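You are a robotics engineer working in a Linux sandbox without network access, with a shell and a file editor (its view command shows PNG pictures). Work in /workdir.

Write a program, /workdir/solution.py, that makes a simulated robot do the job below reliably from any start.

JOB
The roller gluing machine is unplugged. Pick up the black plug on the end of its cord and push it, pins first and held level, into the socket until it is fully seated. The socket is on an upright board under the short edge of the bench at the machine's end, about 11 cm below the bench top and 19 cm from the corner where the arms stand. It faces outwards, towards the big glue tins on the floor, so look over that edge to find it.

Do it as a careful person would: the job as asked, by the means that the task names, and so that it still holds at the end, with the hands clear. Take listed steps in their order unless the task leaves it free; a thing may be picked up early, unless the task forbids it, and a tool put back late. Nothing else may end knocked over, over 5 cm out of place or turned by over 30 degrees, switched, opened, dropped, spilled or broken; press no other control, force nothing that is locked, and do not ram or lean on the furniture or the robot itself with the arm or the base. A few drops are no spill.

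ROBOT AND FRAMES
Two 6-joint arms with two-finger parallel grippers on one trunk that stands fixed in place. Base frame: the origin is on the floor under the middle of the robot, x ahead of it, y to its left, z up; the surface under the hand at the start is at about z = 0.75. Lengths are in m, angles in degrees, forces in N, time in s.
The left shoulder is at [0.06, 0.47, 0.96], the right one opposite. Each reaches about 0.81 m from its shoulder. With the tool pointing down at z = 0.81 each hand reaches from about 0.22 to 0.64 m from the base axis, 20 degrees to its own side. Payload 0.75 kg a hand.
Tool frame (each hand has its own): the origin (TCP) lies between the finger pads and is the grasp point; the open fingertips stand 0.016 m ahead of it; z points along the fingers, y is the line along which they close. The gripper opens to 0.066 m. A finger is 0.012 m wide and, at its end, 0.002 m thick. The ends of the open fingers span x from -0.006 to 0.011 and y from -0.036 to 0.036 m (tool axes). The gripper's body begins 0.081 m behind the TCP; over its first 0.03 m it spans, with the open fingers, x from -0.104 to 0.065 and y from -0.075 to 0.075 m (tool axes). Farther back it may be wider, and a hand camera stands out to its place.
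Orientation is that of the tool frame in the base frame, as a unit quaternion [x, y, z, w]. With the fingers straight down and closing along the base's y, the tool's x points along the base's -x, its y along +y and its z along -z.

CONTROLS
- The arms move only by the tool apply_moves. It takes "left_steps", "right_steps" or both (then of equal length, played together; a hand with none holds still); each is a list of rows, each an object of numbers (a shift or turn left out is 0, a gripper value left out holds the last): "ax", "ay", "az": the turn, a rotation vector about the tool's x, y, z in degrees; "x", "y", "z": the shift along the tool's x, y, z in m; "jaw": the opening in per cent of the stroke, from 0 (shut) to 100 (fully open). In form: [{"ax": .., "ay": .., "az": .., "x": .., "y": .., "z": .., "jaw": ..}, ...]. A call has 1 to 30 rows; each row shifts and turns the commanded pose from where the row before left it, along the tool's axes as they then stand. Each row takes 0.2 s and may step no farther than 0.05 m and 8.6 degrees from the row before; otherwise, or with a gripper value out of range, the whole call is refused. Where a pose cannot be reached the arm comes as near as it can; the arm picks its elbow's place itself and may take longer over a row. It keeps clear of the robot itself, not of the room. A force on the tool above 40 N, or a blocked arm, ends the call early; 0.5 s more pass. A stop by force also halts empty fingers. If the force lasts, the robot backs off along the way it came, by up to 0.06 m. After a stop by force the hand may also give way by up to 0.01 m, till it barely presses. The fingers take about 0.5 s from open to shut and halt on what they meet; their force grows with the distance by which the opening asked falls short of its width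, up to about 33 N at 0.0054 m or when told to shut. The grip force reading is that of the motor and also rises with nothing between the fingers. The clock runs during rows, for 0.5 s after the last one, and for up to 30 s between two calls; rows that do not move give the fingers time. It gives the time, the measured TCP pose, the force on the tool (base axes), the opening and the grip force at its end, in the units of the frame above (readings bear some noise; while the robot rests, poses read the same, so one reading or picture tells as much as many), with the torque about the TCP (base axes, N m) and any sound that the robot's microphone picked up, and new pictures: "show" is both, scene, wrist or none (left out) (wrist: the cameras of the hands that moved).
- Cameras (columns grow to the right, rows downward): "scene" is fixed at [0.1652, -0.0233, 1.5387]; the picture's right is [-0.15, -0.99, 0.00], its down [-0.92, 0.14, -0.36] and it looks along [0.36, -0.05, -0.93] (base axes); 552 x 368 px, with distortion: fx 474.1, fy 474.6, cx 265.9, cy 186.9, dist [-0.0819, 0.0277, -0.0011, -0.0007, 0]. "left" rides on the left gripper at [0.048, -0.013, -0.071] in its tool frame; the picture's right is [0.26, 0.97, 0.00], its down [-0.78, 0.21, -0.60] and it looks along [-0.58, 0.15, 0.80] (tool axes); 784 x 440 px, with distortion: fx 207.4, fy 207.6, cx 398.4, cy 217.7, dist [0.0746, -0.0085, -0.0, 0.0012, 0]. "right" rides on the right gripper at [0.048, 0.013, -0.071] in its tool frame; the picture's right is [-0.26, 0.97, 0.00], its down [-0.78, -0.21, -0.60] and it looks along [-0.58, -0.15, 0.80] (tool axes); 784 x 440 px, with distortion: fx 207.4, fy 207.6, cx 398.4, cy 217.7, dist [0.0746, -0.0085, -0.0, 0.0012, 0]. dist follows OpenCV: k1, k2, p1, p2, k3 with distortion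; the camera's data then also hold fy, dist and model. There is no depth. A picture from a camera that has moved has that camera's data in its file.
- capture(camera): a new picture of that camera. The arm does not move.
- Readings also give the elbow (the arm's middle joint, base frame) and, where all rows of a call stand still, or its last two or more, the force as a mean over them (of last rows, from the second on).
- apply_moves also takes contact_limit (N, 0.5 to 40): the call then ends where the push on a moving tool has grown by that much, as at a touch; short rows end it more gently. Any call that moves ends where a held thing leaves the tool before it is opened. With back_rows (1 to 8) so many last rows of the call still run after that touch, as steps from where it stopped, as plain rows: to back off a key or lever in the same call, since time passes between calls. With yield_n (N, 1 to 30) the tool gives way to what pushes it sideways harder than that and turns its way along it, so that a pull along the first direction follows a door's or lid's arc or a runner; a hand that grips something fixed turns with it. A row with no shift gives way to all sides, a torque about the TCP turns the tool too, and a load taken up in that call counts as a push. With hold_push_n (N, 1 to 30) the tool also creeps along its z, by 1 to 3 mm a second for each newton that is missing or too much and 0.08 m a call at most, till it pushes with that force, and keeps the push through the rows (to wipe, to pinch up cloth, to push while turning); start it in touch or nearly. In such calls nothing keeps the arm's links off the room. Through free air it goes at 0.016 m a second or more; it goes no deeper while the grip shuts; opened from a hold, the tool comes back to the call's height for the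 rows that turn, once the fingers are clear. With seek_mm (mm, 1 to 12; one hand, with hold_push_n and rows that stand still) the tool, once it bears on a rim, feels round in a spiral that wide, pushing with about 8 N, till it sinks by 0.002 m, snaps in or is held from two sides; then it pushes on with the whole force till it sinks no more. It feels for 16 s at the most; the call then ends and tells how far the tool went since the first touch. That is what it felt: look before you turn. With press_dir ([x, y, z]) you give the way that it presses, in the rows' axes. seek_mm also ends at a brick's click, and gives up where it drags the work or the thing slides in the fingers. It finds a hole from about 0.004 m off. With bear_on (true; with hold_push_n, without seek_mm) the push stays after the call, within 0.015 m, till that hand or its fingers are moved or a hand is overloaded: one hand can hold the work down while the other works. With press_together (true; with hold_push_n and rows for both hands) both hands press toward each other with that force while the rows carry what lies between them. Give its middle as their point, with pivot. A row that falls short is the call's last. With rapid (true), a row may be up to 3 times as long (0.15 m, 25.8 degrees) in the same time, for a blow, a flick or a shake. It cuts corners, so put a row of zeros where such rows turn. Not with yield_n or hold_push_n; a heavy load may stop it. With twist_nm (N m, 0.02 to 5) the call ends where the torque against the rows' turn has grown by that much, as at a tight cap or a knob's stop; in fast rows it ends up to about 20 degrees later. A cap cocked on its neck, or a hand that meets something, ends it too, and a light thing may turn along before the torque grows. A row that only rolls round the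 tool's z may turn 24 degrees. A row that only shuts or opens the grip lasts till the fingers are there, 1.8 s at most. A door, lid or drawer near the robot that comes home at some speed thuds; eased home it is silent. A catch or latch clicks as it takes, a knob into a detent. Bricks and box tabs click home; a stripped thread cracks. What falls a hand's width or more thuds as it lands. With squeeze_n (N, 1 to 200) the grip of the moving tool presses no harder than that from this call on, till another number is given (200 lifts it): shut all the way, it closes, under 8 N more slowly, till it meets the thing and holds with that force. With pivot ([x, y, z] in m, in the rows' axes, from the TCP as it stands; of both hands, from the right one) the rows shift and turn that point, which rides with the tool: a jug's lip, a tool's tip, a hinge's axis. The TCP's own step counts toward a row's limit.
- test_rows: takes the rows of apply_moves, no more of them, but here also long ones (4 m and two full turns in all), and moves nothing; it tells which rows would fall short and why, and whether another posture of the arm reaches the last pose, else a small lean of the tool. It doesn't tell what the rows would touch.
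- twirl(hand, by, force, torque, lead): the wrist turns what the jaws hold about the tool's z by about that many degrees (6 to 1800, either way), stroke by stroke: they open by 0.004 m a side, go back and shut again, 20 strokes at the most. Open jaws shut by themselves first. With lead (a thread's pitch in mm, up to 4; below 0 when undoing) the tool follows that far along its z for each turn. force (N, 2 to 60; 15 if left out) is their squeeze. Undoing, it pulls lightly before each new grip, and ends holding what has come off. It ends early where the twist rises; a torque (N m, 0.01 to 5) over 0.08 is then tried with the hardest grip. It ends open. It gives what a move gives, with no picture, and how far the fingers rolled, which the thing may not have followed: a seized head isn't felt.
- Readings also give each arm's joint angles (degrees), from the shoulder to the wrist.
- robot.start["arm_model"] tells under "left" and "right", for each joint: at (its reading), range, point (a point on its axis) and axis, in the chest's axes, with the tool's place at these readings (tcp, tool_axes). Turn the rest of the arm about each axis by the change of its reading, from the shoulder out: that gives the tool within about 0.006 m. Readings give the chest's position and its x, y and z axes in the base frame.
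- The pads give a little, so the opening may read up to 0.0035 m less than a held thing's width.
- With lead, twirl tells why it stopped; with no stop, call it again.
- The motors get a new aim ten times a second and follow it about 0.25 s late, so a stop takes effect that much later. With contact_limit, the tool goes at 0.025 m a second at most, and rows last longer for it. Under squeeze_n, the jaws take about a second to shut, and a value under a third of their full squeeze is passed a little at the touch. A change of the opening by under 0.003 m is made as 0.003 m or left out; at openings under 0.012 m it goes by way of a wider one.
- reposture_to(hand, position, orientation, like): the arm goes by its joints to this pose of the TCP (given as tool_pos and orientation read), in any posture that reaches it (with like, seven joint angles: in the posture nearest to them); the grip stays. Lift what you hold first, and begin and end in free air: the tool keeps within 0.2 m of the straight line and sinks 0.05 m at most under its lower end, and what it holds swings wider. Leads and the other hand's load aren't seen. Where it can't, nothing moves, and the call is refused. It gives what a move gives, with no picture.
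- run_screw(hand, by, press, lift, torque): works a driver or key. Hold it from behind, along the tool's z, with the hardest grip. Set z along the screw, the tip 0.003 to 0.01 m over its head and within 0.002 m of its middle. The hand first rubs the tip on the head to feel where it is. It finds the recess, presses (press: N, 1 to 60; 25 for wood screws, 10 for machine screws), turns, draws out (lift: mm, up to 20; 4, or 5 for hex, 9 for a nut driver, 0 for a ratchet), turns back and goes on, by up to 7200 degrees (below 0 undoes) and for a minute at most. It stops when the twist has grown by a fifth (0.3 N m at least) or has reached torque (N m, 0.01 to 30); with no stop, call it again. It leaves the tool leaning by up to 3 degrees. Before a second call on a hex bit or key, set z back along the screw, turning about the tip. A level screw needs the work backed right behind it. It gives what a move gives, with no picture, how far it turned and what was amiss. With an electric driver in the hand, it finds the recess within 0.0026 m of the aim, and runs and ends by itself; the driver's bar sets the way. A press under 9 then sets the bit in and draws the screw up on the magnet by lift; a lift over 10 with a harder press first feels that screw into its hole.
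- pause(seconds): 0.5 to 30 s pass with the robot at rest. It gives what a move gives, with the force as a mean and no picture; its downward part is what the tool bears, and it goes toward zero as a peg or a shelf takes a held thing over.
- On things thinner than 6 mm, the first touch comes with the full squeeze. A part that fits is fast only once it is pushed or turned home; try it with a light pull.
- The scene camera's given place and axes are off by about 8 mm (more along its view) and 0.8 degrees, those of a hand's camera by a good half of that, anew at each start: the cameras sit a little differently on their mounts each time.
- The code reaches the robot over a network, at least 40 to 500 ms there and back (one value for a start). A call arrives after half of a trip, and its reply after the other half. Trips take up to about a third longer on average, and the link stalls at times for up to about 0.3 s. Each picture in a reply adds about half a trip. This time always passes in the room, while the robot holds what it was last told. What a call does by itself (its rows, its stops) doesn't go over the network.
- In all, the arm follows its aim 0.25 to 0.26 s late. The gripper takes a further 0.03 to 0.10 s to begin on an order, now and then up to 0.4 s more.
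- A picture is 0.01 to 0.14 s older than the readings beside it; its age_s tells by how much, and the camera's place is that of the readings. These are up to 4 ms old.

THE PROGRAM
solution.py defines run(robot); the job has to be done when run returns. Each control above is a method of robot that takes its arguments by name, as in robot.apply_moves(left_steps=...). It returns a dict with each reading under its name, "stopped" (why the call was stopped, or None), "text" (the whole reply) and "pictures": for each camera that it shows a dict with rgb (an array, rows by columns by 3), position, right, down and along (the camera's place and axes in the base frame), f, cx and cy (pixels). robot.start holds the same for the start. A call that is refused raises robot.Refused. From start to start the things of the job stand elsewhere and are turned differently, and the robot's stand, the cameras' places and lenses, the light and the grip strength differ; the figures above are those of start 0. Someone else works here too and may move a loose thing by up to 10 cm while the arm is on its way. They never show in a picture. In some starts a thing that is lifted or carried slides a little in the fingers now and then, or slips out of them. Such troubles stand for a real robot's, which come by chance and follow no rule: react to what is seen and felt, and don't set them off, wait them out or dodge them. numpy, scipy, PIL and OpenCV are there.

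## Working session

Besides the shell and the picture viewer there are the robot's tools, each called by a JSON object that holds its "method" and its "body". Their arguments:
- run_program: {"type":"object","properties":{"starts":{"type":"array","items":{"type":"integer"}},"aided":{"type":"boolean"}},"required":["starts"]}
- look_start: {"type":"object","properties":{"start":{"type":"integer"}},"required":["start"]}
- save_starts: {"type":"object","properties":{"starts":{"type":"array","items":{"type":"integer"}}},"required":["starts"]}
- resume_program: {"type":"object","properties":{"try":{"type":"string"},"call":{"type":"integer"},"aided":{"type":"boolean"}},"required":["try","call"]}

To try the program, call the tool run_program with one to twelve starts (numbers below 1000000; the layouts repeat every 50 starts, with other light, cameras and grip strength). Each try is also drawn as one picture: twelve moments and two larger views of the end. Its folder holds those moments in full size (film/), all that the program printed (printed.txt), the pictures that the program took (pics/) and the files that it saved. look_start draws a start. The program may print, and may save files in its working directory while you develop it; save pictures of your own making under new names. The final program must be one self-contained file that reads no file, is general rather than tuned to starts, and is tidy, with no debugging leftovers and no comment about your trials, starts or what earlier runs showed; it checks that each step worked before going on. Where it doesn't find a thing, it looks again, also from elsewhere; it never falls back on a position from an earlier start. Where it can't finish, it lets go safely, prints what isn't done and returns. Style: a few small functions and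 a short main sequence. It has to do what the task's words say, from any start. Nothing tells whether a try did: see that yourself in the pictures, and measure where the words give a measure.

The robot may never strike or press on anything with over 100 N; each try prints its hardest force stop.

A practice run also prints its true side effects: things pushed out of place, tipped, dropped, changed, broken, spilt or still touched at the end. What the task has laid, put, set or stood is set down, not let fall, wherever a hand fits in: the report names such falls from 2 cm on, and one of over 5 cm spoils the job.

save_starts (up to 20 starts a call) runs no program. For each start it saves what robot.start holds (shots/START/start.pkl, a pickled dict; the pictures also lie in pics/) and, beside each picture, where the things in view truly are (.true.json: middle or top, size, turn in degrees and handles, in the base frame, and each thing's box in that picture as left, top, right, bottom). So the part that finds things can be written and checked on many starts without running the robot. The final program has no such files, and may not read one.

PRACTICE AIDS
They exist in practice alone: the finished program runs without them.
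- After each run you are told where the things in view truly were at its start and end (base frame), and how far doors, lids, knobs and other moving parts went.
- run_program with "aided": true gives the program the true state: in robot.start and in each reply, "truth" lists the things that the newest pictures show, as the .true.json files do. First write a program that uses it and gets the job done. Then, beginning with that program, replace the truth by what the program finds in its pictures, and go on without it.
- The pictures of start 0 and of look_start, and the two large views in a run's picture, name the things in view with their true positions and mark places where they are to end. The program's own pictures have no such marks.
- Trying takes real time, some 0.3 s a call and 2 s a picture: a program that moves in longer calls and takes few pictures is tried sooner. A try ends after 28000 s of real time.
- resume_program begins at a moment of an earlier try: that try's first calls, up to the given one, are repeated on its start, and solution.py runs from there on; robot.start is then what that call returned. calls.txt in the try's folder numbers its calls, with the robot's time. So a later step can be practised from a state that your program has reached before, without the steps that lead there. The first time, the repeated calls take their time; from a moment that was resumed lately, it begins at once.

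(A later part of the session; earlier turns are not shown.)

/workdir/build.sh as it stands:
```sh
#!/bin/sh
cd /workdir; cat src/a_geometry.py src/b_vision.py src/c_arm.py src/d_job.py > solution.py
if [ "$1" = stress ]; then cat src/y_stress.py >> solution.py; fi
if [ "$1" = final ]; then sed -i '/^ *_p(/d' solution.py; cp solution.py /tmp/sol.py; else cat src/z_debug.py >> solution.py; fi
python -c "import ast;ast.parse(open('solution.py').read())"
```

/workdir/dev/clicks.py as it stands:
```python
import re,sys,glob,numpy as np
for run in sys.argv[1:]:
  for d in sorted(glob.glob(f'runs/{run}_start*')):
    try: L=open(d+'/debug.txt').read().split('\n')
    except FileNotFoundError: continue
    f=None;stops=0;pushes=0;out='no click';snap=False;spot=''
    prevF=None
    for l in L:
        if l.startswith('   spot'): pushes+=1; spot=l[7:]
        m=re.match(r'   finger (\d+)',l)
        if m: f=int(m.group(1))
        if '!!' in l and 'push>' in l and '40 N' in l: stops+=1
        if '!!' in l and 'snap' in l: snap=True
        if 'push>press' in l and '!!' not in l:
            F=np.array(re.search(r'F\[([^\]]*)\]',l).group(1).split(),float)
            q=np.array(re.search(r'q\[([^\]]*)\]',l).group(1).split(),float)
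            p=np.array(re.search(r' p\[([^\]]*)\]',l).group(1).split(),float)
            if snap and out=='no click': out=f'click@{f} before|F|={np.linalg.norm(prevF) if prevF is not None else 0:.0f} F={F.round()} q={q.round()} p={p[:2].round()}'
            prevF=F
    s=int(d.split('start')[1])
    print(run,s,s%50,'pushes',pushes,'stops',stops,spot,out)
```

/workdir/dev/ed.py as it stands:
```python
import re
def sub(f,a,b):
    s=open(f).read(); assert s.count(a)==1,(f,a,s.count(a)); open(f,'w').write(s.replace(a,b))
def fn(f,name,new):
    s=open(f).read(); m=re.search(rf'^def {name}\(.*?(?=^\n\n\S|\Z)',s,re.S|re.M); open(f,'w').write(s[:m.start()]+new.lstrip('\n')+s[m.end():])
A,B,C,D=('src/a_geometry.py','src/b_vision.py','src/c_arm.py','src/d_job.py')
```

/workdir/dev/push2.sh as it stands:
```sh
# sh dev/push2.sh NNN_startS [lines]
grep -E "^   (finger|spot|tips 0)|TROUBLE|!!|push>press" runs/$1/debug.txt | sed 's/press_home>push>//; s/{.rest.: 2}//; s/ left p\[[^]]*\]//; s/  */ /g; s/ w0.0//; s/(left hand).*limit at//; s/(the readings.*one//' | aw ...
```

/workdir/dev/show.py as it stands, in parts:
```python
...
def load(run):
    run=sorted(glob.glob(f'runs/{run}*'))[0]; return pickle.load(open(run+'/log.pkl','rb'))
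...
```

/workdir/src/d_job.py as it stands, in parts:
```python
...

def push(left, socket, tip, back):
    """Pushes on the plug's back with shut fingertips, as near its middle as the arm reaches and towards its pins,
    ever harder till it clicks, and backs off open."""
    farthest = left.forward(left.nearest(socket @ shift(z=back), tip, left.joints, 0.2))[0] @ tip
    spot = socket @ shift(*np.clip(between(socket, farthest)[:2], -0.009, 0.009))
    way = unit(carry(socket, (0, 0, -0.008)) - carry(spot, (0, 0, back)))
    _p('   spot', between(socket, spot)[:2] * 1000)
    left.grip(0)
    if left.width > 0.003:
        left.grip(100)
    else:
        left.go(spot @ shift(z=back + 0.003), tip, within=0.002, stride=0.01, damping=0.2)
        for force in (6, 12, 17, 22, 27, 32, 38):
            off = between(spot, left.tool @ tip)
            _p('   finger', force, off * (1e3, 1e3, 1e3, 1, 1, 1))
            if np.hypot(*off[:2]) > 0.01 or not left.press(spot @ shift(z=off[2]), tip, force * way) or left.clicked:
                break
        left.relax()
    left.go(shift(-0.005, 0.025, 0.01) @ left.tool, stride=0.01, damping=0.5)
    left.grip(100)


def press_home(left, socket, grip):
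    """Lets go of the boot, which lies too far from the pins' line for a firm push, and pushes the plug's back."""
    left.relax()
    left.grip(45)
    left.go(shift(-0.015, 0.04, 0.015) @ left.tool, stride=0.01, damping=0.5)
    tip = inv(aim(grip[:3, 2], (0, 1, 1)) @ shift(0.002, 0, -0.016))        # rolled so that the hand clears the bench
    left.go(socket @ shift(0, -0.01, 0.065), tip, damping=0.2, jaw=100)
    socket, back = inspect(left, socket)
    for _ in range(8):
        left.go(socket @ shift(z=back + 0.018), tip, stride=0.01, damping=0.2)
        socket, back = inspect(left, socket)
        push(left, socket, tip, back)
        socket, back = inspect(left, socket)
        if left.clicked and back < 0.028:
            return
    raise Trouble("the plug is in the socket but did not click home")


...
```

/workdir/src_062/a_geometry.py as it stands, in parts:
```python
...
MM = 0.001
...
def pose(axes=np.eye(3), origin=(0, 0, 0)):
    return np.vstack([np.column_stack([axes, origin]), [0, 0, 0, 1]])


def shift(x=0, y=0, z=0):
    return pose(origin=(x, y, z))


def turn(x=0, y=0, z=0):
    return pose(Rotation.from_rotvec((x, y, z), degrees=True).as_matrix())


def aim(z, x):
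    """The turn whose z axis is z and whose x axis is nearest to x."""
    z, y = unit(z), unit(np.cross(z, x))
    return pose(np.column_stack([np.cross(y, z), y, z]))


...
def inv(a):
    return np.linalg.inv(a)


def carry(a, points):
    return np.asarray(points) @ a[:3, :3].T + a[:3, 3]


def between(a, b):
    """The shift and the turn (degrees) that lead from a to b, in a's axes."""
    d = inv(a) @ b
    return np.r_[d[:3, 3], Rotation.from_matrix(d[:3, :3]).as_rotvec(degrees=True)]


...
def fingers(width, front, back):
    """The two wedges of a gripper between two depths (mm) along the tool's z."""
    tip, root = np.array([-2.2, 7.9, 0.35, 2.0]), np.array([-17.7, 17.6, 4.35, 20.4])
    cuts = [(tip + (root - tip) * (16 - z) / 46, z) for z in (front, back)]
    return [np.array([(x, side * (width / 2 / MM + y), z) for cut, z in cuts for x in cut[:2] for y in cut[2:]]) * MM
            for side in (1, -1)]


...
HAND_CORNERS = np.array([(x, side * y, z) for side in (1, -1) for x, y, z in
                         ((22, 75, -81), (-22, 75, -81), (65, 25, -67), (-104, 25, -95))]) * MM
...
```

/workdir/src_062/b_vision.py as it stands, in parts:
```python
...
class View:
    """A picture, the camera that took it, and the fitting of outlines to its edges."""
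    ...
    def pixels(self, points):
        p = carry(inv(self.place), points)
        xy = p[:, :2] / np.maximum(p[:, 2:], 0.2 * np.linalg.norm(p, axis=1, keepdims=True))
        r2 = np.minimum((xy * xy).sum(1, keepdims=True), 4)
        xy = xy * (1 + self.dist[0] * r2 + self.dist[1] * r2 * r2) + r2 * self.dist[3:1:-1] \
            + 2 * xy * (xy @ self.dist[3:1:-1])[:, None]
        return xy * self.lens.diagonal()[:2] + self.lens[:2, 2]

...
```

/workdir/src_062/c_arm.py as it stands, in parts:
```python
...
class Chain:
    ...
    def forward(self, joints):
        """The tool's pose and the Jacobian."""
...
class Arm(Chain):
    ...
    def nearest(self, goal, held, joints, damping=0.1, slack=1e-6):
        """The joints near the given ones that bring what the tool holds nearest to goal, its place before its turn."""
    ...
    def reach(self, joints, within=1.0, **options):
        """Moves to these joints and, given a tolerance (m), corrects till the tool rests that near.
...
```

{"method": "run_program", "body": {"starts": [309,359,409,459], "aided": true}}

```text
start 309: the program ran to its end; ended at 172 s after 81 calls; force stops 0; side effects: none; picture: runs/063_start309/film.png
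truly, at the start (base frame, m): roller gluing machine plug middle [0.523, -0.136, 0.771], turned -85.0 degrees; socket middle [0.53, -0.052, 0.64], turned -180.0 degrees; wooden mallet middle [0.794, -0.366, 0.804], turned 151.0 degrees
truly, at the end (base frame, m): roller gluing machine plug middle [0.53, -0.038, 0.64], turned 1.0 degrees; socket middle [0.53, -0.052, 0.64], turned -180.0 degrees; roller gluing machine cord middle [0.66, -0.025, 0.684]; tangle of rubber bands middle [0.715, -0.17, 0.769], turned 105.0 degrees; white work tray middle [0.665, -0.435, 0.765], turned 90.0 degrees; rubber band tin middle [0.766, -0.245, 0.769], turned 105.0 degrees; wooden mallet middle [0.794, -0.366, 0.804], turned 151.0 degrees; batch card middle [0.652, -0.62, 0.759], turned 99.0 degrees; glued block of batch cards middle [0.648, -0.625, 0.755], turned 92.0 degrees
The plug is seated in the socket.

start 359: the program ran to its end; ended at 274 s after 154 calls; force stops 6, the hardest at 40 N; side effects: none; picture: runs/063_start359/film.png
truly, at the start (base frame, m): roller gluing machine plug middle [0.523, -0.136, 0.771], turned -85.0 degrees; socket middle [0.53, -0.052, 0.64], turned -180.0 degrees
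truly, at the end (base frame, m): roller gluing machine plug middle [0.53, -0.037, 0.64], turned 1.0 degrees; socket middle [0.53, -0.052, 0.64], turned -180.0 degrees; roller gluing machine cord middle [0.661, -0.027, 0.661]; tangle of rubber bands middle [0.715, -0.17, 0.769], turned 105.0 degrees; tangle of rubber bands middle [0.773, -0.155, 0.769], turned 105.0 degrees; white work tray middle [0.665, -0.435, 0.765], turned 90.0 degrees; tangle of rubber bands middle [0.737, -0.254, 0.769], turned 105.0 degrees; rubber band tin middle [0.766, -0.245, 0.769], turned 105.0 degrees; wooden mallet middle [0.794, -0.366, 0.804], turned 151.0 degrees; batch card middle [0.652, -0.62, 0.759], turned 99.0 degrees; glued block of batch cards middle [0.648, -0.625, 0.755], turned 92.0 degrees; tangle of rubber bands middle [0.795, -0.237, 0.769], turned 105.0 degrees
The plug is seated in the socket.

start 409: the program ran to its end; ended at 171 s after 89 calls; force stops 0; side effects: none; picture: runs/063_start409/film.png
truly, at the start (base frame, m): roller gluing machine plug middle [0.523, -0.136, 0.771], turned -85.0 degrees; socket middle [0.53, -0.052, 0.64], turned -180.0 degrees; wooden mallet middle [0.794, -0.366, 0.804], turned 151.0 degrees; tangle of rubber bands middle [0.715, -0.17, 0.769], turned 105.0 degrees; tangle of rubber bands middle [0.737, -0.254, 0.769], turned 105.0 degrees
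truly, at the end (base frame, m): roller gluing machine plug middle [0.53, -0.038, 0.64], turned 1.0 degrees; socket middle [0.53, -0.052, 0.64], turned -180.0 degrees; roller gluing machine cord middle [0.66, -0.025, 0.684]; white work tray middle [0.665, -0.435, 0.765], turned 90.0 degrees; rubber band tin middle [0.766, -0.245, 0.769], turned 105.0 degrees; wooden mallet middle [0.794, -0.366, 0.804], turned 151.0 degrees; batch card middle [0.652, -0.62, 0.759], turned 99.0 degrees; glued block of batch cards middle [0.648, -0.625, 0.755], turned 92.0 degrees
The plug is seated in the socket.

start 459: the program ran to its end; ended at 273 s after 179 calls; force stops 8, the hardest at 40 N; side effects: none; picture: runs/063_start459/film.png
truly, at the start (base frame, m): roller gluing machine plug middle [0.523, -0.136, 0.771], turned -85.0 degrees; socket middle [0.53, -0.052, 0.64], turned -180.0 degrees; wooden mallet middle [0.794, -0.366, 0.804], turned 151.0 degrees; white work tray middle [0.665, -0.435, 0.765], turned 90.0 degrees; tangle of rubber bands middle [0.737, -0.254, 0.769], turned 105.0 degrees; tangle of rubber bands middle [0.759, -0.335, 0.769], turned 105.0 degrees; tangle of rubber bands middle [0.715, -0.17, 0.769], turned 105.0 degrees; rubber band tin middle [0.766, -0.245, 0.769], turned 105.0 degrees; glue pot lid middle [0.82, -0.459, 0.834], turned 90.0 degrees; batch card middle [0.652, -0.62, 0.759], turned 99.0 degrees; glued block of batch cards middle [0.648, -0.625, 0.755], turned 92.0 degrees
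truly, at the end (base frame, m): roller gluing machine plug middle [0.53, -0.036, 0.64], turned 2.0 degrees; socket middle [0.53, -0.052, 0.64], turned -180.0 degrees; white work tray middle [0.665, -0.435, 0.765], turned 90.0 degrees; wooden mallet middle [0.794, -0.366, 0.804], turned 151.0 degrees; batch card middle [0.652, -0.62, 0.759], turned 99.0 degrees; glued block of batch cards middle [0.648, -0.625, 0.755], turned 92.0 degrees
The plug is not seated: the plug is in the socket but did not click home.
```

```bash
cd /workdir && python dev/clicks.py 063 | sed 's/  */ /g; s/\. / /g; s/\.\]/]/g'; for s in 409 459 359; do echo == $s; sh dev/push2.sh 063_start$s 22 | cut -c1-200; done
```

```text
063 309 9 pushes 1 stops 0 [-3.5 -4.8] click@32 before|F|=28 F=[ 1 24 19] q=[ 46 71 62 68 5 -105] p=[510 -15]
063 359 9 pushes 7 stops 6 [-7.1 -9 ] click@27 before|F|=36 F=[-2 33 14] q=[ 47 70 65 -26 0 -11] p=[509 -7]
063 409 9 pushes 1 stops 0 [-4.2 -5.7] click@38 before|F|=27 F=[ 2 23 18] q=[ 46 71 62 52 4 -88] p=[511 -14]
063 459 9 pushes 8 stops 8 [-8.5 -9 ] no click
== 409
 tips 0.74 [ -0.4 1.1 -10.1 -0.5 0.1 1.3] T-9/92
 tips 0.77 [-0.7 0.3 -9.5 -1.7 0.1 1.4] T-9/92
 spot [-4.2 -5.7]
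 finger 6 [-0.1 -1.5 35.8 2.3 -1. 1.1]  c78 press q[ 45.3 69.8 64.9 68.5 4.7 -105.5] lag[ 0.8 0.2 0. 8.8 0.4 -9.1] F[-5.7 7.6 14.8] 
 finger 12 [-1.9 0.7 33. 2. -0.2 1.9]  c79 press q[ 45.5 69.8 64.3 64.1 4.8 -101. ] lag[ 1.8 0.1 -0.5 4.6 -0.1 -4.9] F[-4.1 11.7 15.3] 
 finger 17 [-1.3 -1.6 29.9 1.9 -0.1 1.9]  c80 press q[ 45.7 70. 63.7 62.2 4. -98.7] lag[ 2.7 -0.1 -0.9 2.3 0.7 -2.6] F[-3.1 16.8 19.1] 
 finger 22 [ 1.6 -3. 28.7 1.8 -0.8 1.3]  c81 press q[ 45.7 70.1 63.6 59.5 4.1 -96. ] lag[ 3.6 -0.2 -1.2 2.9 0.5 -3.1] F[-2.6 18.9 19.7] 
 finger 27 [ 1.4 -2.7 28.2 1.8 -0.8 1.4]  c82 press q[ 45.8 70.2 63.5 58.1 4.1 -94.7] lag[ 4.4 -0.2 -1.5 1.7 0.6 -1.6] F[-1. 19.9 17.8] 
 finger 32 [ 1. -2.5 27.6 2. -0.6 1.3]  c83 press q[ 46. 70.4 62.9 54.3 3.9 -90.8] lag[ 5.2 -0.5 -1.3 4.1 0.9 -4.2] F[ 1.3 20.7 17.2] 
 !! 84 press>drive None snap []
 finger 38 [ 1.6 -2.6 25.9 2. -0.8 1.1]  c84 press q[ 46. 70.7 62.3 52.2 4.2 -88.2] lag[ 6.2 -0.8 -1.4 2.5 0.5 -2.9] F[ 1.8 23.1 17.5] 
 tips 0.77 [ -0.1 -0.4 -18.9 -0.9 0.5 0.8] T-19/91
== 459
 tips 0.72 [-1. 1. -8.7 -0.2 0. 1.1] T-9/92
 tips 0.74 [-0.9 0.2 -8.4 -1.7 -0.6 1.2] T-9/92
 spot [-5.4 -7.2]
 finger 6 [ 0. -0.8 37.7 1.7 -2.3 -0.3]  c82 press q[ 46.5 69.8 65.9 10. 0.5 -46.7] lag[ 0.8 0.1 -0.1 0.5 -0.5 -0.8] F[-14.9 13.5 11. ] 
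 finger 12 [-1.1 -0.4 35.4 1.8 -1.9 -0.5]  c83 press q[ 46.9 70.1 65.3 2.4 0.4 -39. ] lag[ 1.5 -0.1 -0.2 7.6 -0.4 -7.8] F[-16.5 18.3 11.3] 
 finger 17 [-1.2 -2.1 31. 1.5 -1.7 -0.9]  c84 press q[ 47. 70.4 64.5 4.1 0.5 -40.7] lag[ 2.5 -0.4 -0.5 -1.8 -1. 1.6] F[-22.2 27.1 14.9] 
 !! 85 press>drive stopped in row 2  40 N  []
 finger 22 [ 0.1 -2.9 28.5 1.2 -1.7 -1. ]  c85 press q[ 46.8 70.5 64.1 0.5 0.9 -36.9] lag[0. 0. 0. 0. 0. 0.] F[ 9. -7.1 -2.9] 
 tips 0.8 [ -0.3 -0.1 -14.6 -0.9 -0.4 1.2] T-16/90
 tips 0.78 [ -0.5 -0. -14.7 -1.3 -0.1 1. ] T-16/90
 spot [-7.8 -9. ]
 finger 6 [-3.1 -2.5 33.5 1. -1.2 -0.6]  c95 press q[ 47.2 69.1 65.9 -2. 0.5 -35.9] lag[ 0.4 0.8 -0.9 -1. 0.1 1.6] F[-15.2 16.8 10.6] 
 finger 12 [-1.8 -6.1 29. 1. -0.5 -1.5]  c96 press q[ 47.1 69.6 65. 0.9 0.9 -38.2] lag[ 1.7 0.4 -1.3 -2.5 -0.1 2.6] F[-18.7 25.8 11.9] 
 !! 97 press>drive stopped in row 3  40 N  []
 finger 17 [ 1.2 -5.7 28.6 0.5 -1.1 -1.2]  c97 press q[ 46.9 69.6 64.8 4. 1.3 -41.2] lag[0. 0. 0. 0. 0. 0.] F[-21.2 30.9 13.9] 
 tips 0.81 [ -0.5 -0.1 -14.6 -0.9 -0. 1.3] T-16/90
 tips 0.79 [ -0.6 0. -15. -1. 0.1 1.2] T-16/90
 spot [-8.3 -9. ]
 finger 6 [-3. -2. 33.3 1. -1.1 -0.7]  c106 press q[ 47.3 69.1 66.2 2.8 -0.2 -40. ] lag[ 0.3 0.9 -0.8 -22.4 -0.1 22.4] F[-13.1 14.5 11. ] 
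 finger 12 [-1.7 -6.1 28. 0.4 -0.9 -1.4]  c107 press q[ 47. 69.7 64.9 8.4 0.3 -45.5] lag[ 1.7 0.2 -1.2 -5.5 0.2 5.6] F[-20.7 26.6 13.1] 
 !! 108 press>drive stopped in row 3  40 N  []
 finger 17 [ 3.2 -6.4 28. 0.1 -1.1 -1.5]  c108 press q[ 46.8 69.6 64.6 -2.1 1.2 -35. ] lag[0. 0. 0. 0. 0. 0.] F[-22.4 30.6 13.7] 
== 359
 tips 0.75 [-0.9 0.6 -6.5 -1.8 1.1 1.8] T-7/93
 tips 0.74 [-0.5 0.4 -7.1 -3. 0.8 1.8] T-7/93
 spot [-4.9 -6.7]
 finger 6 [-1.1 -0.3 38.6 0.9 -0.9 -0.3]  c77 press q[ 46.5 69.6 66.7 -6.2 -0.6 -30. ] lag[ 0.9 0.3 -0.2 -0.8 -0.8 0.6] F[-8.2 13. 9.2] 
 finger 12 [-1.2 -0.6 37. 0.7 -0.9 -0.4]  c78 press q[ 46.8 69.8 66.8 1. -0.9 -37.2] lag[ 1.7 0.2 -0.9 -7.3 -0.7 7.2] F[-12.8 22.2 12.2] 
 finger 17 [-3.5 0.6 35.5 0.8 -0.7 -0.5]  c79 press q[ 47.1 69.9 66.1 -4.2 -0.8 -31.8] lag[ 2.2 0. -0.8 5.1 -0.7 -5.4] F[-14.6 27.1 12. ] 
 !! 80 press>drive stopped in row 3  40 N  []
 finger 22 [-3.7 -2.5 30. 0.2 -0.5 -0.8]  c80 press q[ 47. 70.3 65.1 2.3 -0.3 -38.3] lag[0. 0. 0. 0. 0. 0.] F[-19.2 35.8 13.4] 
 tips 0.78 [ -0.2 -0.2 -15.1 -1. 0.2 1. ] T-15/91
 tips 0.68 [ -0.1 0.1 -15.2 -1. 0.1 0.9] T-15/91
 spot [-7.7 -9. ]
 finger 6 [-3.7 -2.5 31.9 1. -0.6 -0.3]  c89 press q[ 47.3 69.1 66.6 -13.3 -0.5 -22.9] lag[ 0.4 0.9 -1. -12.4 -0.5 12.1] F[-9.4 19.1 11.7] 
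 finger 12 [-2.4 -5.1 28.5 0.4 -0.7 -0.7]  c90 press q[ 47.2 69.5 66. -2.8 -0.5 -33.2] lag[ 1.6 0.4 -1.4 -10.6 -0.3 10.3] F[-12.6 31.5 13.6] 
 !! 91 press>drive stopped in row 2  40 N  []
 finger 17 [-0.1 -4.2 28.2 0.1 -1. -0.7]  c91 press q[ 47. 69.6 65.7 -7.7 0. -28.5] lag[0. 0. 0. 0. 0. 0.] F[ 4.4 -6.4 -2.9] 
 tips 0.77 [ -0.2 -0.2 -15.1 -0.9 0. 0.8] T-15/91
 tips 0.69 [ -0.1 -0.1 -15.2 -1.2 0. 0.6] T-15/91
 spot [-7.6 -9. ]
 finger 6 [-3.5 -2. 31.6 1.1 -0.9 0.1]  c100 press q[ 47.2 69.2 66.2 -2.8 0.2 -33.5] lag[ 0.6 0.7 -0.9 12.2 -0.1 -12.3] F[-7.8 19.5 11.9] 
 finger 12 [-1.2 -4.5 29. 0.9 -0.8 -0.4]  c101 press q[ 47.1 69.5 65.9 -1.2 -0.2 -35.2] lag[ 1.6 0.5 -1.3 -1.6 -0.1 1.6] F[-7.4 23.8 11.2] 
 !! 102 press>drive stopped in row 3  40 N  []
 finger 17 [ 0.7 -4.9 28.4 0.6 -0.9 -0.7]  c102 press q[ 47. 69.6 65.7 -9.1 -0.1 -27.2] lag[0. 0. 0. 0. 0. 0.] F[-11.9 34. 15.1] 
```

```bash
cd /workdir && ls runs/063_start459/film runs/063_start459 && grep -n "" runs/063_start459/calls.txt | sed -n 80,100p | cut -c1-150; cat > /tmp/geo.py <<'E'
import numpy as np
exec(open('/workdir/src/a_geometry.py').read())
def boot_grip(rise, swing):
    along = (turn(y=-swing) @ turn(x=rise))[:3, :3] @ (0, 0, -1)
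    return shift(0, -0.0235, 0) @ aim(along, (0, 1, 0)) @ shift(-0.008, 0, -0.016)
np.set_printoptions(precision=1,suppress=True)
for g in ((50,30),(46,35),(43,42)):
    grip=boot_grip(*g)
    for xr in ((0,1,1),(0,0,1),(0,1,0)):
        T=aim(grip[:3,2],xr)@shift(0.002,0,-0.016)
        parts=[carry(T,p)*1000 for p in fingers(0,16,-30)]
        P=np.vstack(parts); root=P[np.linalg.norm(P,axis=1)>30]
        low=root[np.argsort(root[:,2])[:2]]
        print(g,xr,'z',grip[:3,2].round(2)*100,'lowest root corners',low.tolist() and low[0],low[1],'tip min',P[np.linalg.norm(P,axis=1)<30][:,2].min().round(1))
        print('     corners', [c for c in carry(shift(z=0.026)@T,HAND_CORNERS)*1000 if c[2]<45])
E
python /tmp/geo.py
```

```text
runs/063_start459:
calls.txt
debug.txt
film
film.png
log.pkl
pics
printed.txt
solution.py

runs/063_start459/film:
00_0s.png
01_25s.png
02_46s.png
03_64s.png
04_84s.png
05_102s.png
06_123s.png
07_145s.png
08_172s.png
09_202s.png
10_239s.png
11_273s.png
80:80 136.6 s apply_moves
81:81 137.4 s apply_moves
82:82 138.7 s apply_moves
83:83 139.9 s apply_moves
84:84 141.2 s apply_moves
85:85 142.1 s apply_moves
86:86 143.2 s apply_moves
87:87 144.6 s apply_moves
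88:88 146.2 s apply_moves
89:89 147.1 s apply_moves
90:90 149.2 s apply_moves
91:91 150.1 s apply_moves
92:92 152.1 s apply_moves
93:93 153.4 s apply_moves
94:94 154.2 s apply_moves
95:95 155.5 s apply_moves
96:96 156.8 s apply_moves
97:97 157.9 s apply_moves
98:98 158.9 s apply_moves
99:99 160.4 s apply_moves
100:100 162.0 s apply_moves
(50, 30) (0, 1, 1) z [ 32.  77. -56.] lowest root corners [-33.3 -40.    8.4] [-18.1 -43.7  12.1] tip min -0.6
     corners [array([  -7.1, -152. ,   12.1]), array([ -54.4, -140.5,    0.6])]
(50, 30) (0, 0, 1) z [ 32.  77. -56.] lowest root corners [-14.2 -45.   12.6] [  0.6 -51.2  12.6] tip min -0.2
     corners [array([ -34.6, -147.1,    3.1]), array([ -80.7, -127.7,    3.1])]
(50, 30) (0, 1, 0) z [ 32.  77. -56.] lowest root corners [-26.4 -45.3   5. ] [-12.5 -45.3  13. ] tip min -1.1
     corners [array([  25. , -150.6,   32.6]), array([-88.5, -87.2,  29.2]), array([ -18.3, -150.6,    7.6])]
(46, 35) (0, 1, 1) z [ 40.  72. -57.] lowest root corners [-36.4 -37.3   8.3] [-21.6 -41.8  12.8] tip min -0.7
     corners [array([ -17. , -151.6,   17.5]), array([-106.5,  -61.2,   44.5]), array([ -62.8, -137.5,    3.3])]
(46, 35) (0, 0, 1) z [ 40.  72. -57.] lowest root corners [-18.9 -43.   13.3] [ -4.8 -50.8  13.3] tip min -0.2
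     corners [array([ -50.5, -142.7,    5.3]), array([ -94.2, -118.5,    5.3])]
(46, 35) (0, 1, 0) z [ 40.  72. -57.] lowest root corners [-28.6 -44.    5.2] [-15.4 -44.   14.4] tip min -1.3
     corners [array([  18.3, -150.7,   43.4]), array([-91.8, -83.7,  26.4]), array([ -22.6, -150.7,   14.7])]
(43, 42) (0, 1, 1) z [ 49.  68. -54.] lowest root corners [-39.5 -34.4   5.9] [-25.5 -40.   11.5] tip min -0.8
     corners [array([ -27.6, -150. ,   17.1]), array([-111.8,  -52.9,   37.4]), array([ -71.2, -132.6,   -0.3])]
(43, 42) (0, 0, 1) z [ 49.  68. -54.] lowest root corners [-24.  -40.8  11.8] [-10.9 -50.2  11.8] tip min -0.2
     corners [array([ -66.3, -135.3,    0.7]), array([-107. , -106.2,    0.7])]
(43, 42) (0, 1, 0) z [ 49.  68. -54.] lowest root corners [-30.5 -42.9   3.4] [-18.6 -42.9  14.1] tip min -1.4
     corners [array([-114.2,  -48.6,   40.7]), array([-94.1, -80.8,  18.4]), array([ -26.4, -150.3,   17.9])]
```

View /workdir/runs/063_start459/film.png

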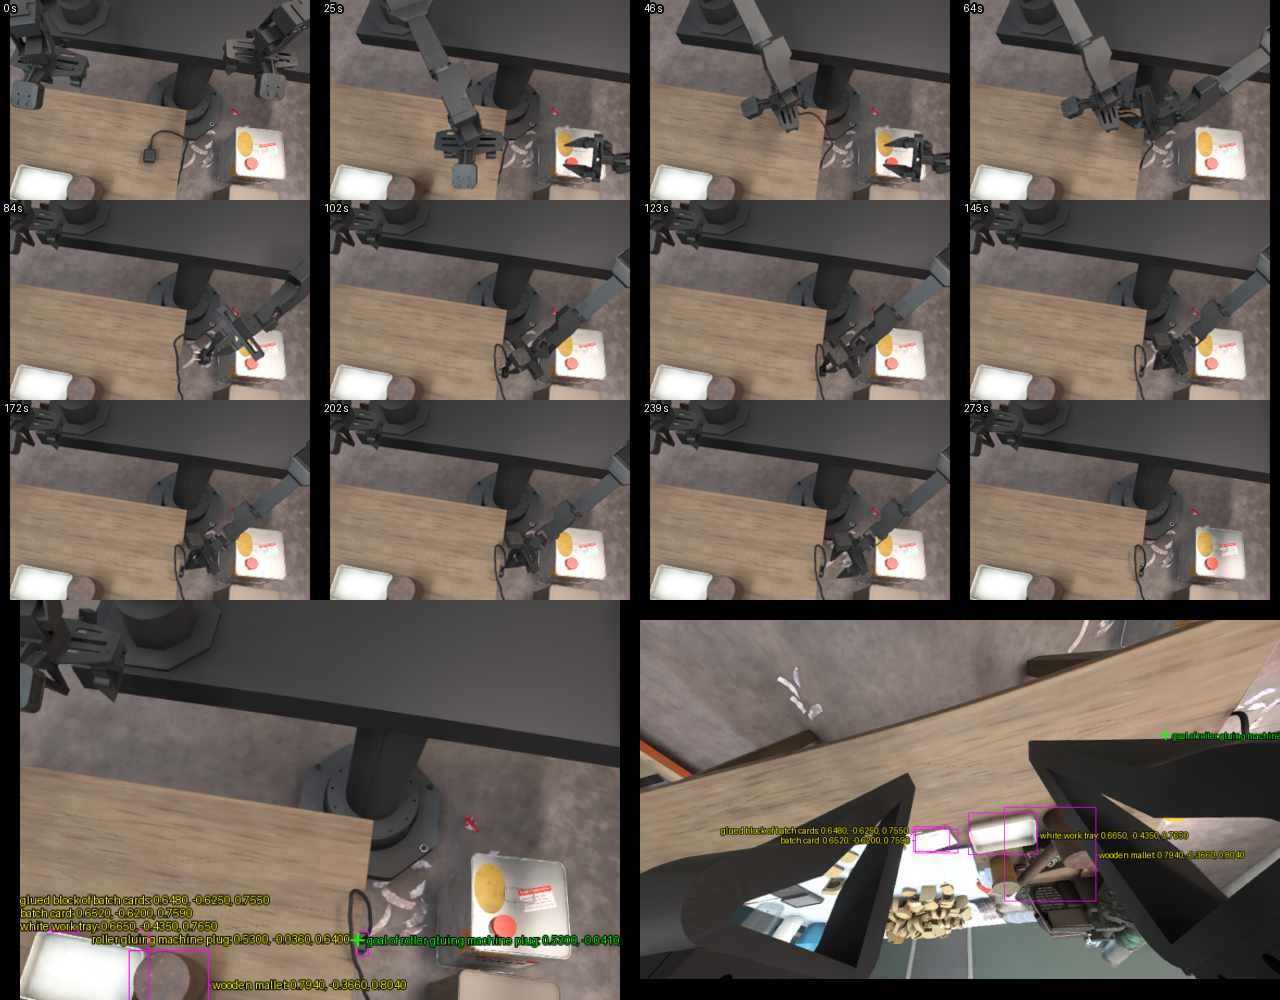

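```bash
cd /workdir && cat > /tmp/geo.py <<'E'
import numpy as np
exec(open('/workdir/src/a_geometry.py').read())
def boot_grip(rise, swing):
    along = (turn(y=-swing) @ turn(x=rise))[:3, :3] @ (0, 0, -1)
    return shift(0, -0.0235, 0) @ aim(along, (0, 1, 0)) @ shift(-0.008, 0, -0.016)
np.set_printoptions(precision=0,suppress=True)
for g in ((50,30),(43,42)):
    grip=boot_grip(*g)
    now=aim(grip[:3,2],(0,1,1)); print(g,'present roll',between(pose(grip[:3,:3]),now)[5].round())
    for roll in range(-60,91,10):
        T=pose(grip[:3,:3])@turn(z=roll)@shift(0.002,0,-0.016)
        P=np.vstack([carry(T,p)*1000 for p in fingers(0,16,-30)]); r=np.linalg.norm(P,axis=1)
        tip=P[r<30]; t=tip[tip[:,2].argmin()]; root=P[r>30]-t
        ang=np.degrees(np.arcsin(root[:,2]/np.linalg.norm(root,axis=1))).min()
        C=carry(shift(z=0.026)@T,HAND_CORNERS)*1000
        S=np.array([a+(b-a)*k for a in C for b in np.vstack([C,P+(0,0,26)]) for k in np.linspace(0,1,21)])
        cl=np.maximum(S[:,2],-110-S[:,1]).min()
        print(' ',roll,'flank %.1f'%ang,'tip',t,'bench clearance %.0f'%cl,'camera',carry(T,(0.048,-0.013,-0.071))*1000)
E
python /tmp/geo.py; python - <<'E'
import pickle,glob
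s=pickle.load(open(glob.glob('/workdir/shots/*/start.pkl')[0],'rb')); print(s['arm_model']['left']['range'])
E
```

```text
(50, 30) present roll 21.0
  -60 flank 10.8 tip [-10.   2.  -3.] bench clearance 16 camera [-76. -58.  33.]
  -50 flank 10.7 tip [-0. -1. -2.] bench clearance 17 camera [-77. -52.  40.]
  -40 flank 8.7 tip [-1. -1. -2.] bench clearance 16 camera [-76. -47.  47.]
  -30 flank 7.2 tip [-1. -1. -2.] bench clearance 16 camera [-73. -43.  55.]
  -20 flank 6.4 tip [-1. -1. -1.] bench clearance 19 camera [-70. -39.  62.]
  -10 flank 6.2 tip [-1. -0. -1.] bench clearance 17 camera [-65. -36.  69.]
  0 flank 6.8 tip [-2. -0. -1.] bench clearance 11 camera [-58. -35.  75.]
  10 flank 8.0 tip [-2.  0. -1.] bench clearance 7 camera [-51. -34.  81.]
  20 flank 9.8 tip [-2.  0. -1.] bench clearance 6 camera [-43. -34.  85.]
  30 flank 12.2 tip [-2.  1. -0.] bench clearance 5 camera [-35. -35.  88.]
  40 flank 13.3 tip [ 2. -1. -0.] bench clearance 6 camera [-27. -37.  90.]
  50 flank 10.7 tip [ 2. -1. -1.] bench clearance 6 camera [-18. -40.  91.]
  60 flank 8.6 tip [ 1. -1. -1.] bench clearance 5 camera [-10. -43.  91.]
  70 flank 7.2 tip [ 1. -1. -1.] bench clearance 6 camera [ -2. -48.  89.]
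  80 flank 6.4 tip [ 1. -1. -1.] bench clearance 12 camera [  4. -53.  86.]
  90 flank 6.2 tip [ 1. -1. -1.] bench clearance 20 camera [ 10. -58.  82.]
(43, 42) present roll 28.0
  -60 flank 8.7 tip [-9.  2. -5.] bench clearance 13 camera [-86. -49.  21.]
  -50 flank 9.3 tip [-9.  4. -3.] bench clearance 13 camera [-87. -43.  27.]
  -40 flank 10.5 tip [-9.  5. -2.] bench clearance 15 camera [-88. -37.  34.]
  -30 flank 8.9 tip [-1. -1. -2.] bench clearance 14 camera [-86. -32.  42.]
  -20 flank 7.1 tip [-1. -1. -2.] bench clearance 14 camera [-84. -28.  49.]
  -10 flank 5.9 tip [-1. -0. -2.] bench clearance 15 camera [-80. -25.  57.]
  0 flank 5.3 tip [-1. -0. -1.] bench clearance 18 camera [-75. -23.  64.]
  10 flank 5.5 tip [-2.  0. -1.] bench clearance 12 camera [-69. -22.  71.]
  20 flank 6.3 tip [-2.  0. -1.] bench clearance 7 camera [-62. -22.  77.]
  30 flank 7.8 tip [-2.  1. -1.] bench clearance 3 camera [-55. -23.  82.]
  40 flank 9.8 tip [-2.  1. -1.] bench clearance 1 camera [-47. -25.  86.]
  50 flank 12.5 tip [-2.  1. -0.] bench clearance -0 camera [-40. -29.  89.]
  60 flank 11.3 tip [ 1. -1. -0.] bench clearance 2 camera [-32. -33.  90.]
  70 flank 8.9 tip [ 1. -1. -1.] bench clearance 1 camera [-24. -38.  91.]
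  80 flank 7.1 tip [ 1. -1. -1.] bench clearance 1 camera [-17. -44.  90.]
  90 flank 5.9 tip [ 1. -1. -1.] bench clearance 5 camera [-11. -50.  87.]
[[-175.0, 175.0], [-104.0, 70.0], [0.0, 0.0], [2.0, 178.0], [-175.0, 175.0], [-105.0, 126.0], [-175.0, 175.0]]
```

```bash
cd /workdir && cat > /tmp/edge.py <<'E'
import pickle,sys,numpy as np,cv2
exec(open('/workdir/src/a_geometry.py').read()); exec(open('/workdir/src/b_vision.py').read())
ims=[]
for run in ('063_start459','063_start409'):
    L=pickle.load(open(f'/workdir/runs/{run}/log.pkl','rb'))
    S=[e for e in L if e['name']=='socket']
    for e in ([e for e in S if 'start_pins' in e['who']][0],[e for e in S if 'inspect' in e['who']][1]):
        v=View(e['picture']); v.place=e['place']
        im=cv2.resize(np.uint8(np.clip(255*(v.rgb/255)**0.7,0,255)),None,fx=1,fy=1)
        for z,c in ((0,(255,0,0)),(-0.011,(0,255,0)),(0.01,(0,0,255))):
            P=carry(e['at'],[(x,-0.11,z) for x in np.linspace(-0.19,0.4,40)])
            for u in v.pixels(P): cv2.circle(im,tuple(np.int32(np.round(u))),1,c,-1)
        ims.append(im)
cv2.imwrite('/tmp/edge.png',np.vstack([np.hstack(ims[:2]),np.hstack(ims[2:])])[...,::-1])
E
python /tmp/edge.py
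```

```text
(no output)
```

View /tmp/edge.png

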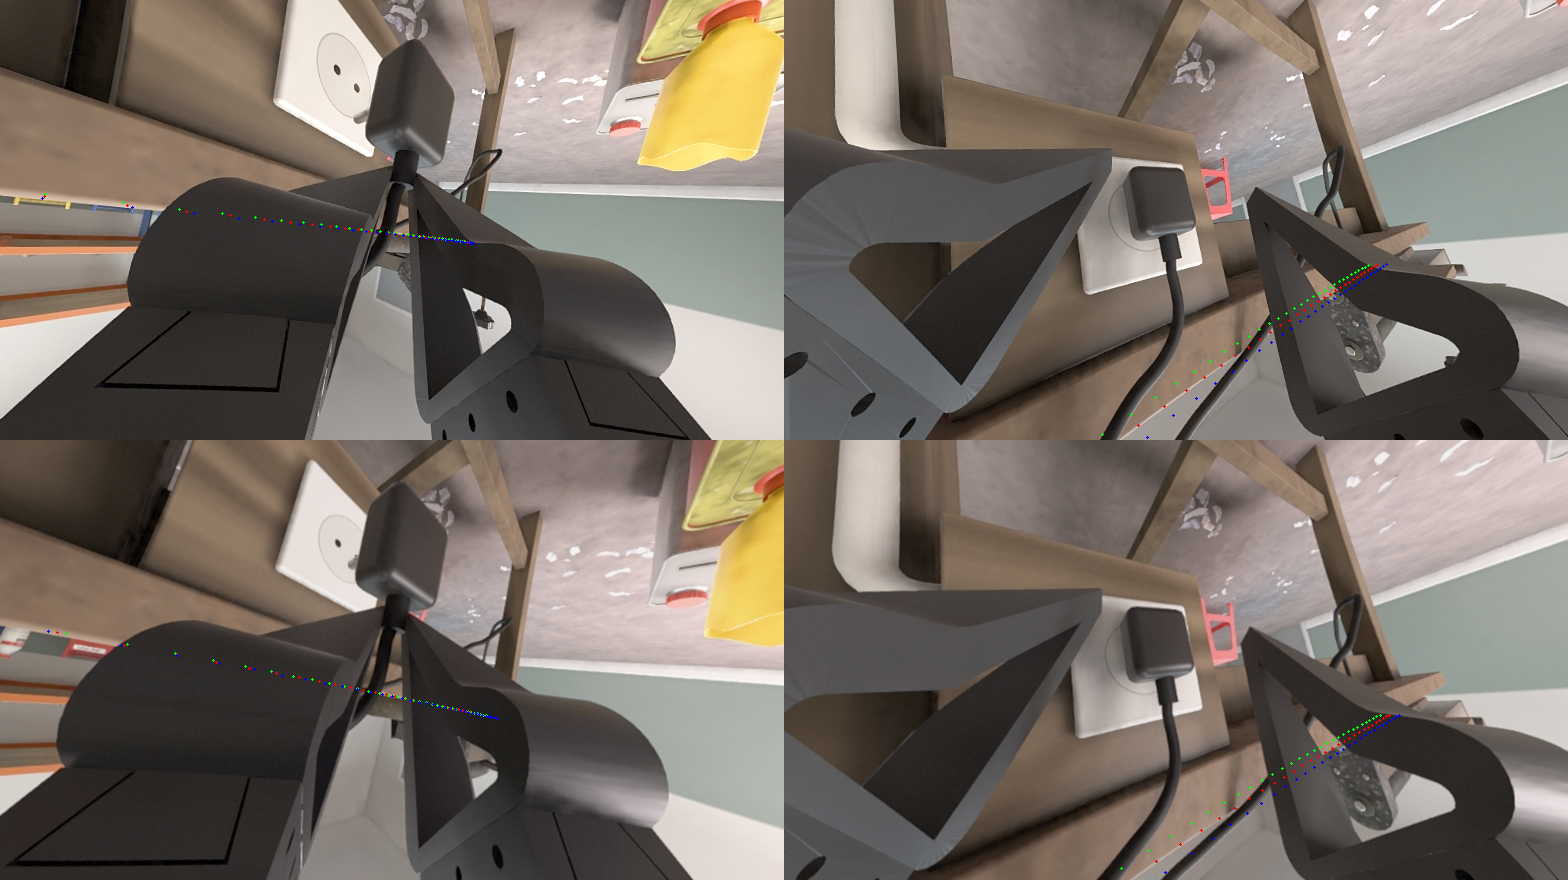

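```bash
cd /workdir && cp -r src src_063 && python - <<'E'
exec(open('dev/ed.py').read())
sub(D,'''def push(left, socket, tip, back):''','''def spot_in_reach(left, socket, tip, back):
    """The pose on the socket's face behind the most central place on the plug's back that the fingertips reach."""
    for off in np.arange(11) * MM:
        spot = socket @ shift(-0.7 * off, -off)
        if left.nearest(spot @ shift(z=back), tip, left.joints, 0.01, slack=10)[1] < left.high[1] - 0.3:
            break
    return spot


def push(left, socket, tip, back):''')
sub(D,'''    farthest = left.forward(left.nearest(socket @ shift(z=back), tip, left.joints, 0.2))[0] @ tip
    spot = socket @ shift(*np.clip(between(socket, farthest)[:2], -0.009, 0.009))
''','''    spot = spot_in_reach(left, socket, tip, back)
''')
sub(D,'''    tip = inv(aim(grip[:3, 2], (0, 1, 1))''','''    grip = boot_grip(42, 36) if grip[0, 2] > 0.45 else grip
    tip = inv(aim(grip[:3, 2], (0, 1, 1))''')
E
./build.sh
```

```text
(no output)
```

{"method": "run_program", "body": {"starts": [309,359,409,459], "aided": true}}

```text
start 309: the program ran to its end; ended at 214 s after 107 calls; force stops 0; side effects: none; picture: runs/064_start309/film.png
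truly, at the start (base frame, m): roller gluing machine plug middle [0.523, -0.136, 0.771], turned -85.0 degrees; socket middle [0.53, -0.052, 0.64], turned -180.0 degrees; wooden mallet middle [0.794, -0.366, 0.804], turned 151.0 degrees
truly, at the end (base frame, m): roller gluing machine plug middle [0.53, -0.038, 0.64], turned 1.0 degrees; socket middle [0.53, -0.052, 0.64], turned -180.0 degrees; roller gluing machine cord middle [0.662, -0.025, 0.661]; tangle of rubber bands middle [0.715, -0.17, 0.769], turned 105.0 degrees; white work tray middle [0.665, -0.435, 0.765], turned 90.0 degrees; rubber band tin middle [0.766, -0.245, 0.769], turned 105.0 degrees; wooden mallet middle [0.794, -0.366, 0.804], turned 151.0 degrees; batch card middle [0.652, -0.62, 0.759], turned 99.0 degrees; glued block of batch cards middle [0.648, -0.625, 0.755], turned 92.0 degrees
The plug is seated in the socket.

start 359: the program ran to its end; ended at 354 s after 212 calls; force stops 2, the hardest at 40 N; side effects: none; picture: runs/064_start359/film.png
truly, at the start (base frame, m): roller gluing machine plug middle [0.523, -0.136, 0.771], turned -85.0 degrees; socket middle [0.53, -0.052, 0.64], turned -180.0 degrees
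truly, at the end (base frame, m): roller gluing machine plug middle [0.53, -0.035, 0.64], turned 2.0 degrees; socket middle [0.53, -0.052, 0.64], turned -180.0 degrees; white work tray middle [0.665, -0.435, 0.765], turned 90.0 degrees; wooden mallet middle [0.794, -0.366, 0.804], turned 151.0 degrees; batch card middle [0.652, -0.62, 0.759], turned 99.0 degrees; glued block of batch cards middle [0.648, -0.625, 0.755], turned 92.0 degrees
The plug is not seated: the plug is in the socket but did not click home.

start 409: the program ran to its end; ended at 729 s after 399 calls; force stops 3, the hardest at 40 N; side effects: none; picture: runs/064_start409/film.png
truly, at the start (base frame, m): roller gluing machine plug middle [0.523, -0.136, 0.771], turned -85.0 degrees; socket middle [0.53, -0.052, 0.64], turned -180.0 degrees; wooden mallet middle [0.794, -0.366, 0.804], turned 151.0 degrees; tangle of rubber bands middle [0.715, -0.17, 0.769], turned 105.0 degrees; tangle of rubber bands middle [0.737, -0.254, 0.769], turned 105.0 degrees
truly, at the end (base frame, m): roller gluing machine plug middle [0.53, -0.037, 0.64], turned 1.0 degrees; socket middle [0.53, -0.052, 0.64], turned -180.0 degrees; roller gluing machine cord middle [0.665, -0.026, 0.66]; white work tray middle [0.665, -0.435, 0.765], turned 90.0 degrees; rubber band tin middle [0.766, -0.245, 0.769], turned 105.0 degrees; wooden mallet middle [0.794, -0.366, 0.804], turned 151.0 degrees; batch card middle [0.652, -0.62, 0.759], turned 99.0 degrees; glued block of batch cards middle [0.648, -0.625, 0.755], turned 92.0 degrees
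Once more: the plug left the right hand.
Once more: the plug was not lifted.
Once more: the pins did not go into the holes.
The plug is seated in the socket.

start 459: the program ran to its end; ended at 218 s after 130 calls; force stops 0; side effects: none; picture: runs/064_start459/film.png
truly, at the start (base frame, m): roller gluing machine plug middle [0.523, -0.136, 0.771], turned -85.0 degrees; socket middle [0.53, -0.052, 0.64], turned -180.0 degrees; wooden mallet middle [0.794, -0.366, 0.804], turned 151.0 degrees; white work tray middle [0.665, -0.435, 0.765], turned 90.0 degrees; tangle of rubber bands middle [0.737, -0.254, 0.769], turned 105.0 degrees; tangle of rubber bands middle [0.759, -0.335, 0.769], turned 105.0 degrees; tangle of rubber bands middle [0.715, -0.17, 0.769], turned 105.0 degrees; rubber band tin middle [0.766, -0.245, 0.769], turned 105.0 degrees; glue pot lid middle [0.82, -0.459, 0.834], turned 90.0 degrees; batch card middle [0.652, -0.62, 0.759], turned 99.0 degrees; glued block of batch cards middle [0.648, -0.625, 0.755], turned 92.0 degrees
truly, at the end (base frame, m): roller gluing machine plug middle [0.53, -0.037, 0.64], turned 1.0 degrees; socket middle [0.53, -0.052, 0.64], turned -180.0 degrees; roller gluing machine cord middle [0.664, -0.026, 0.681]; white work tray middle [0.665, -0.435, 0.765], turned 90.0 degrees; rubber band tin middle [0.766, -0.245, 0.769], turned 105.0 degrees; wooden mallet middle [0.794, -0.366, 0.804], turned 151.0 degrees; batch card middle [0.652, -0.62, 0.759], turned 99.0 degrees; glued block of batch cards middle [0.648, -0.625, 0.755], turned 92.0 degrees
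The plug is seated in the socket.
```

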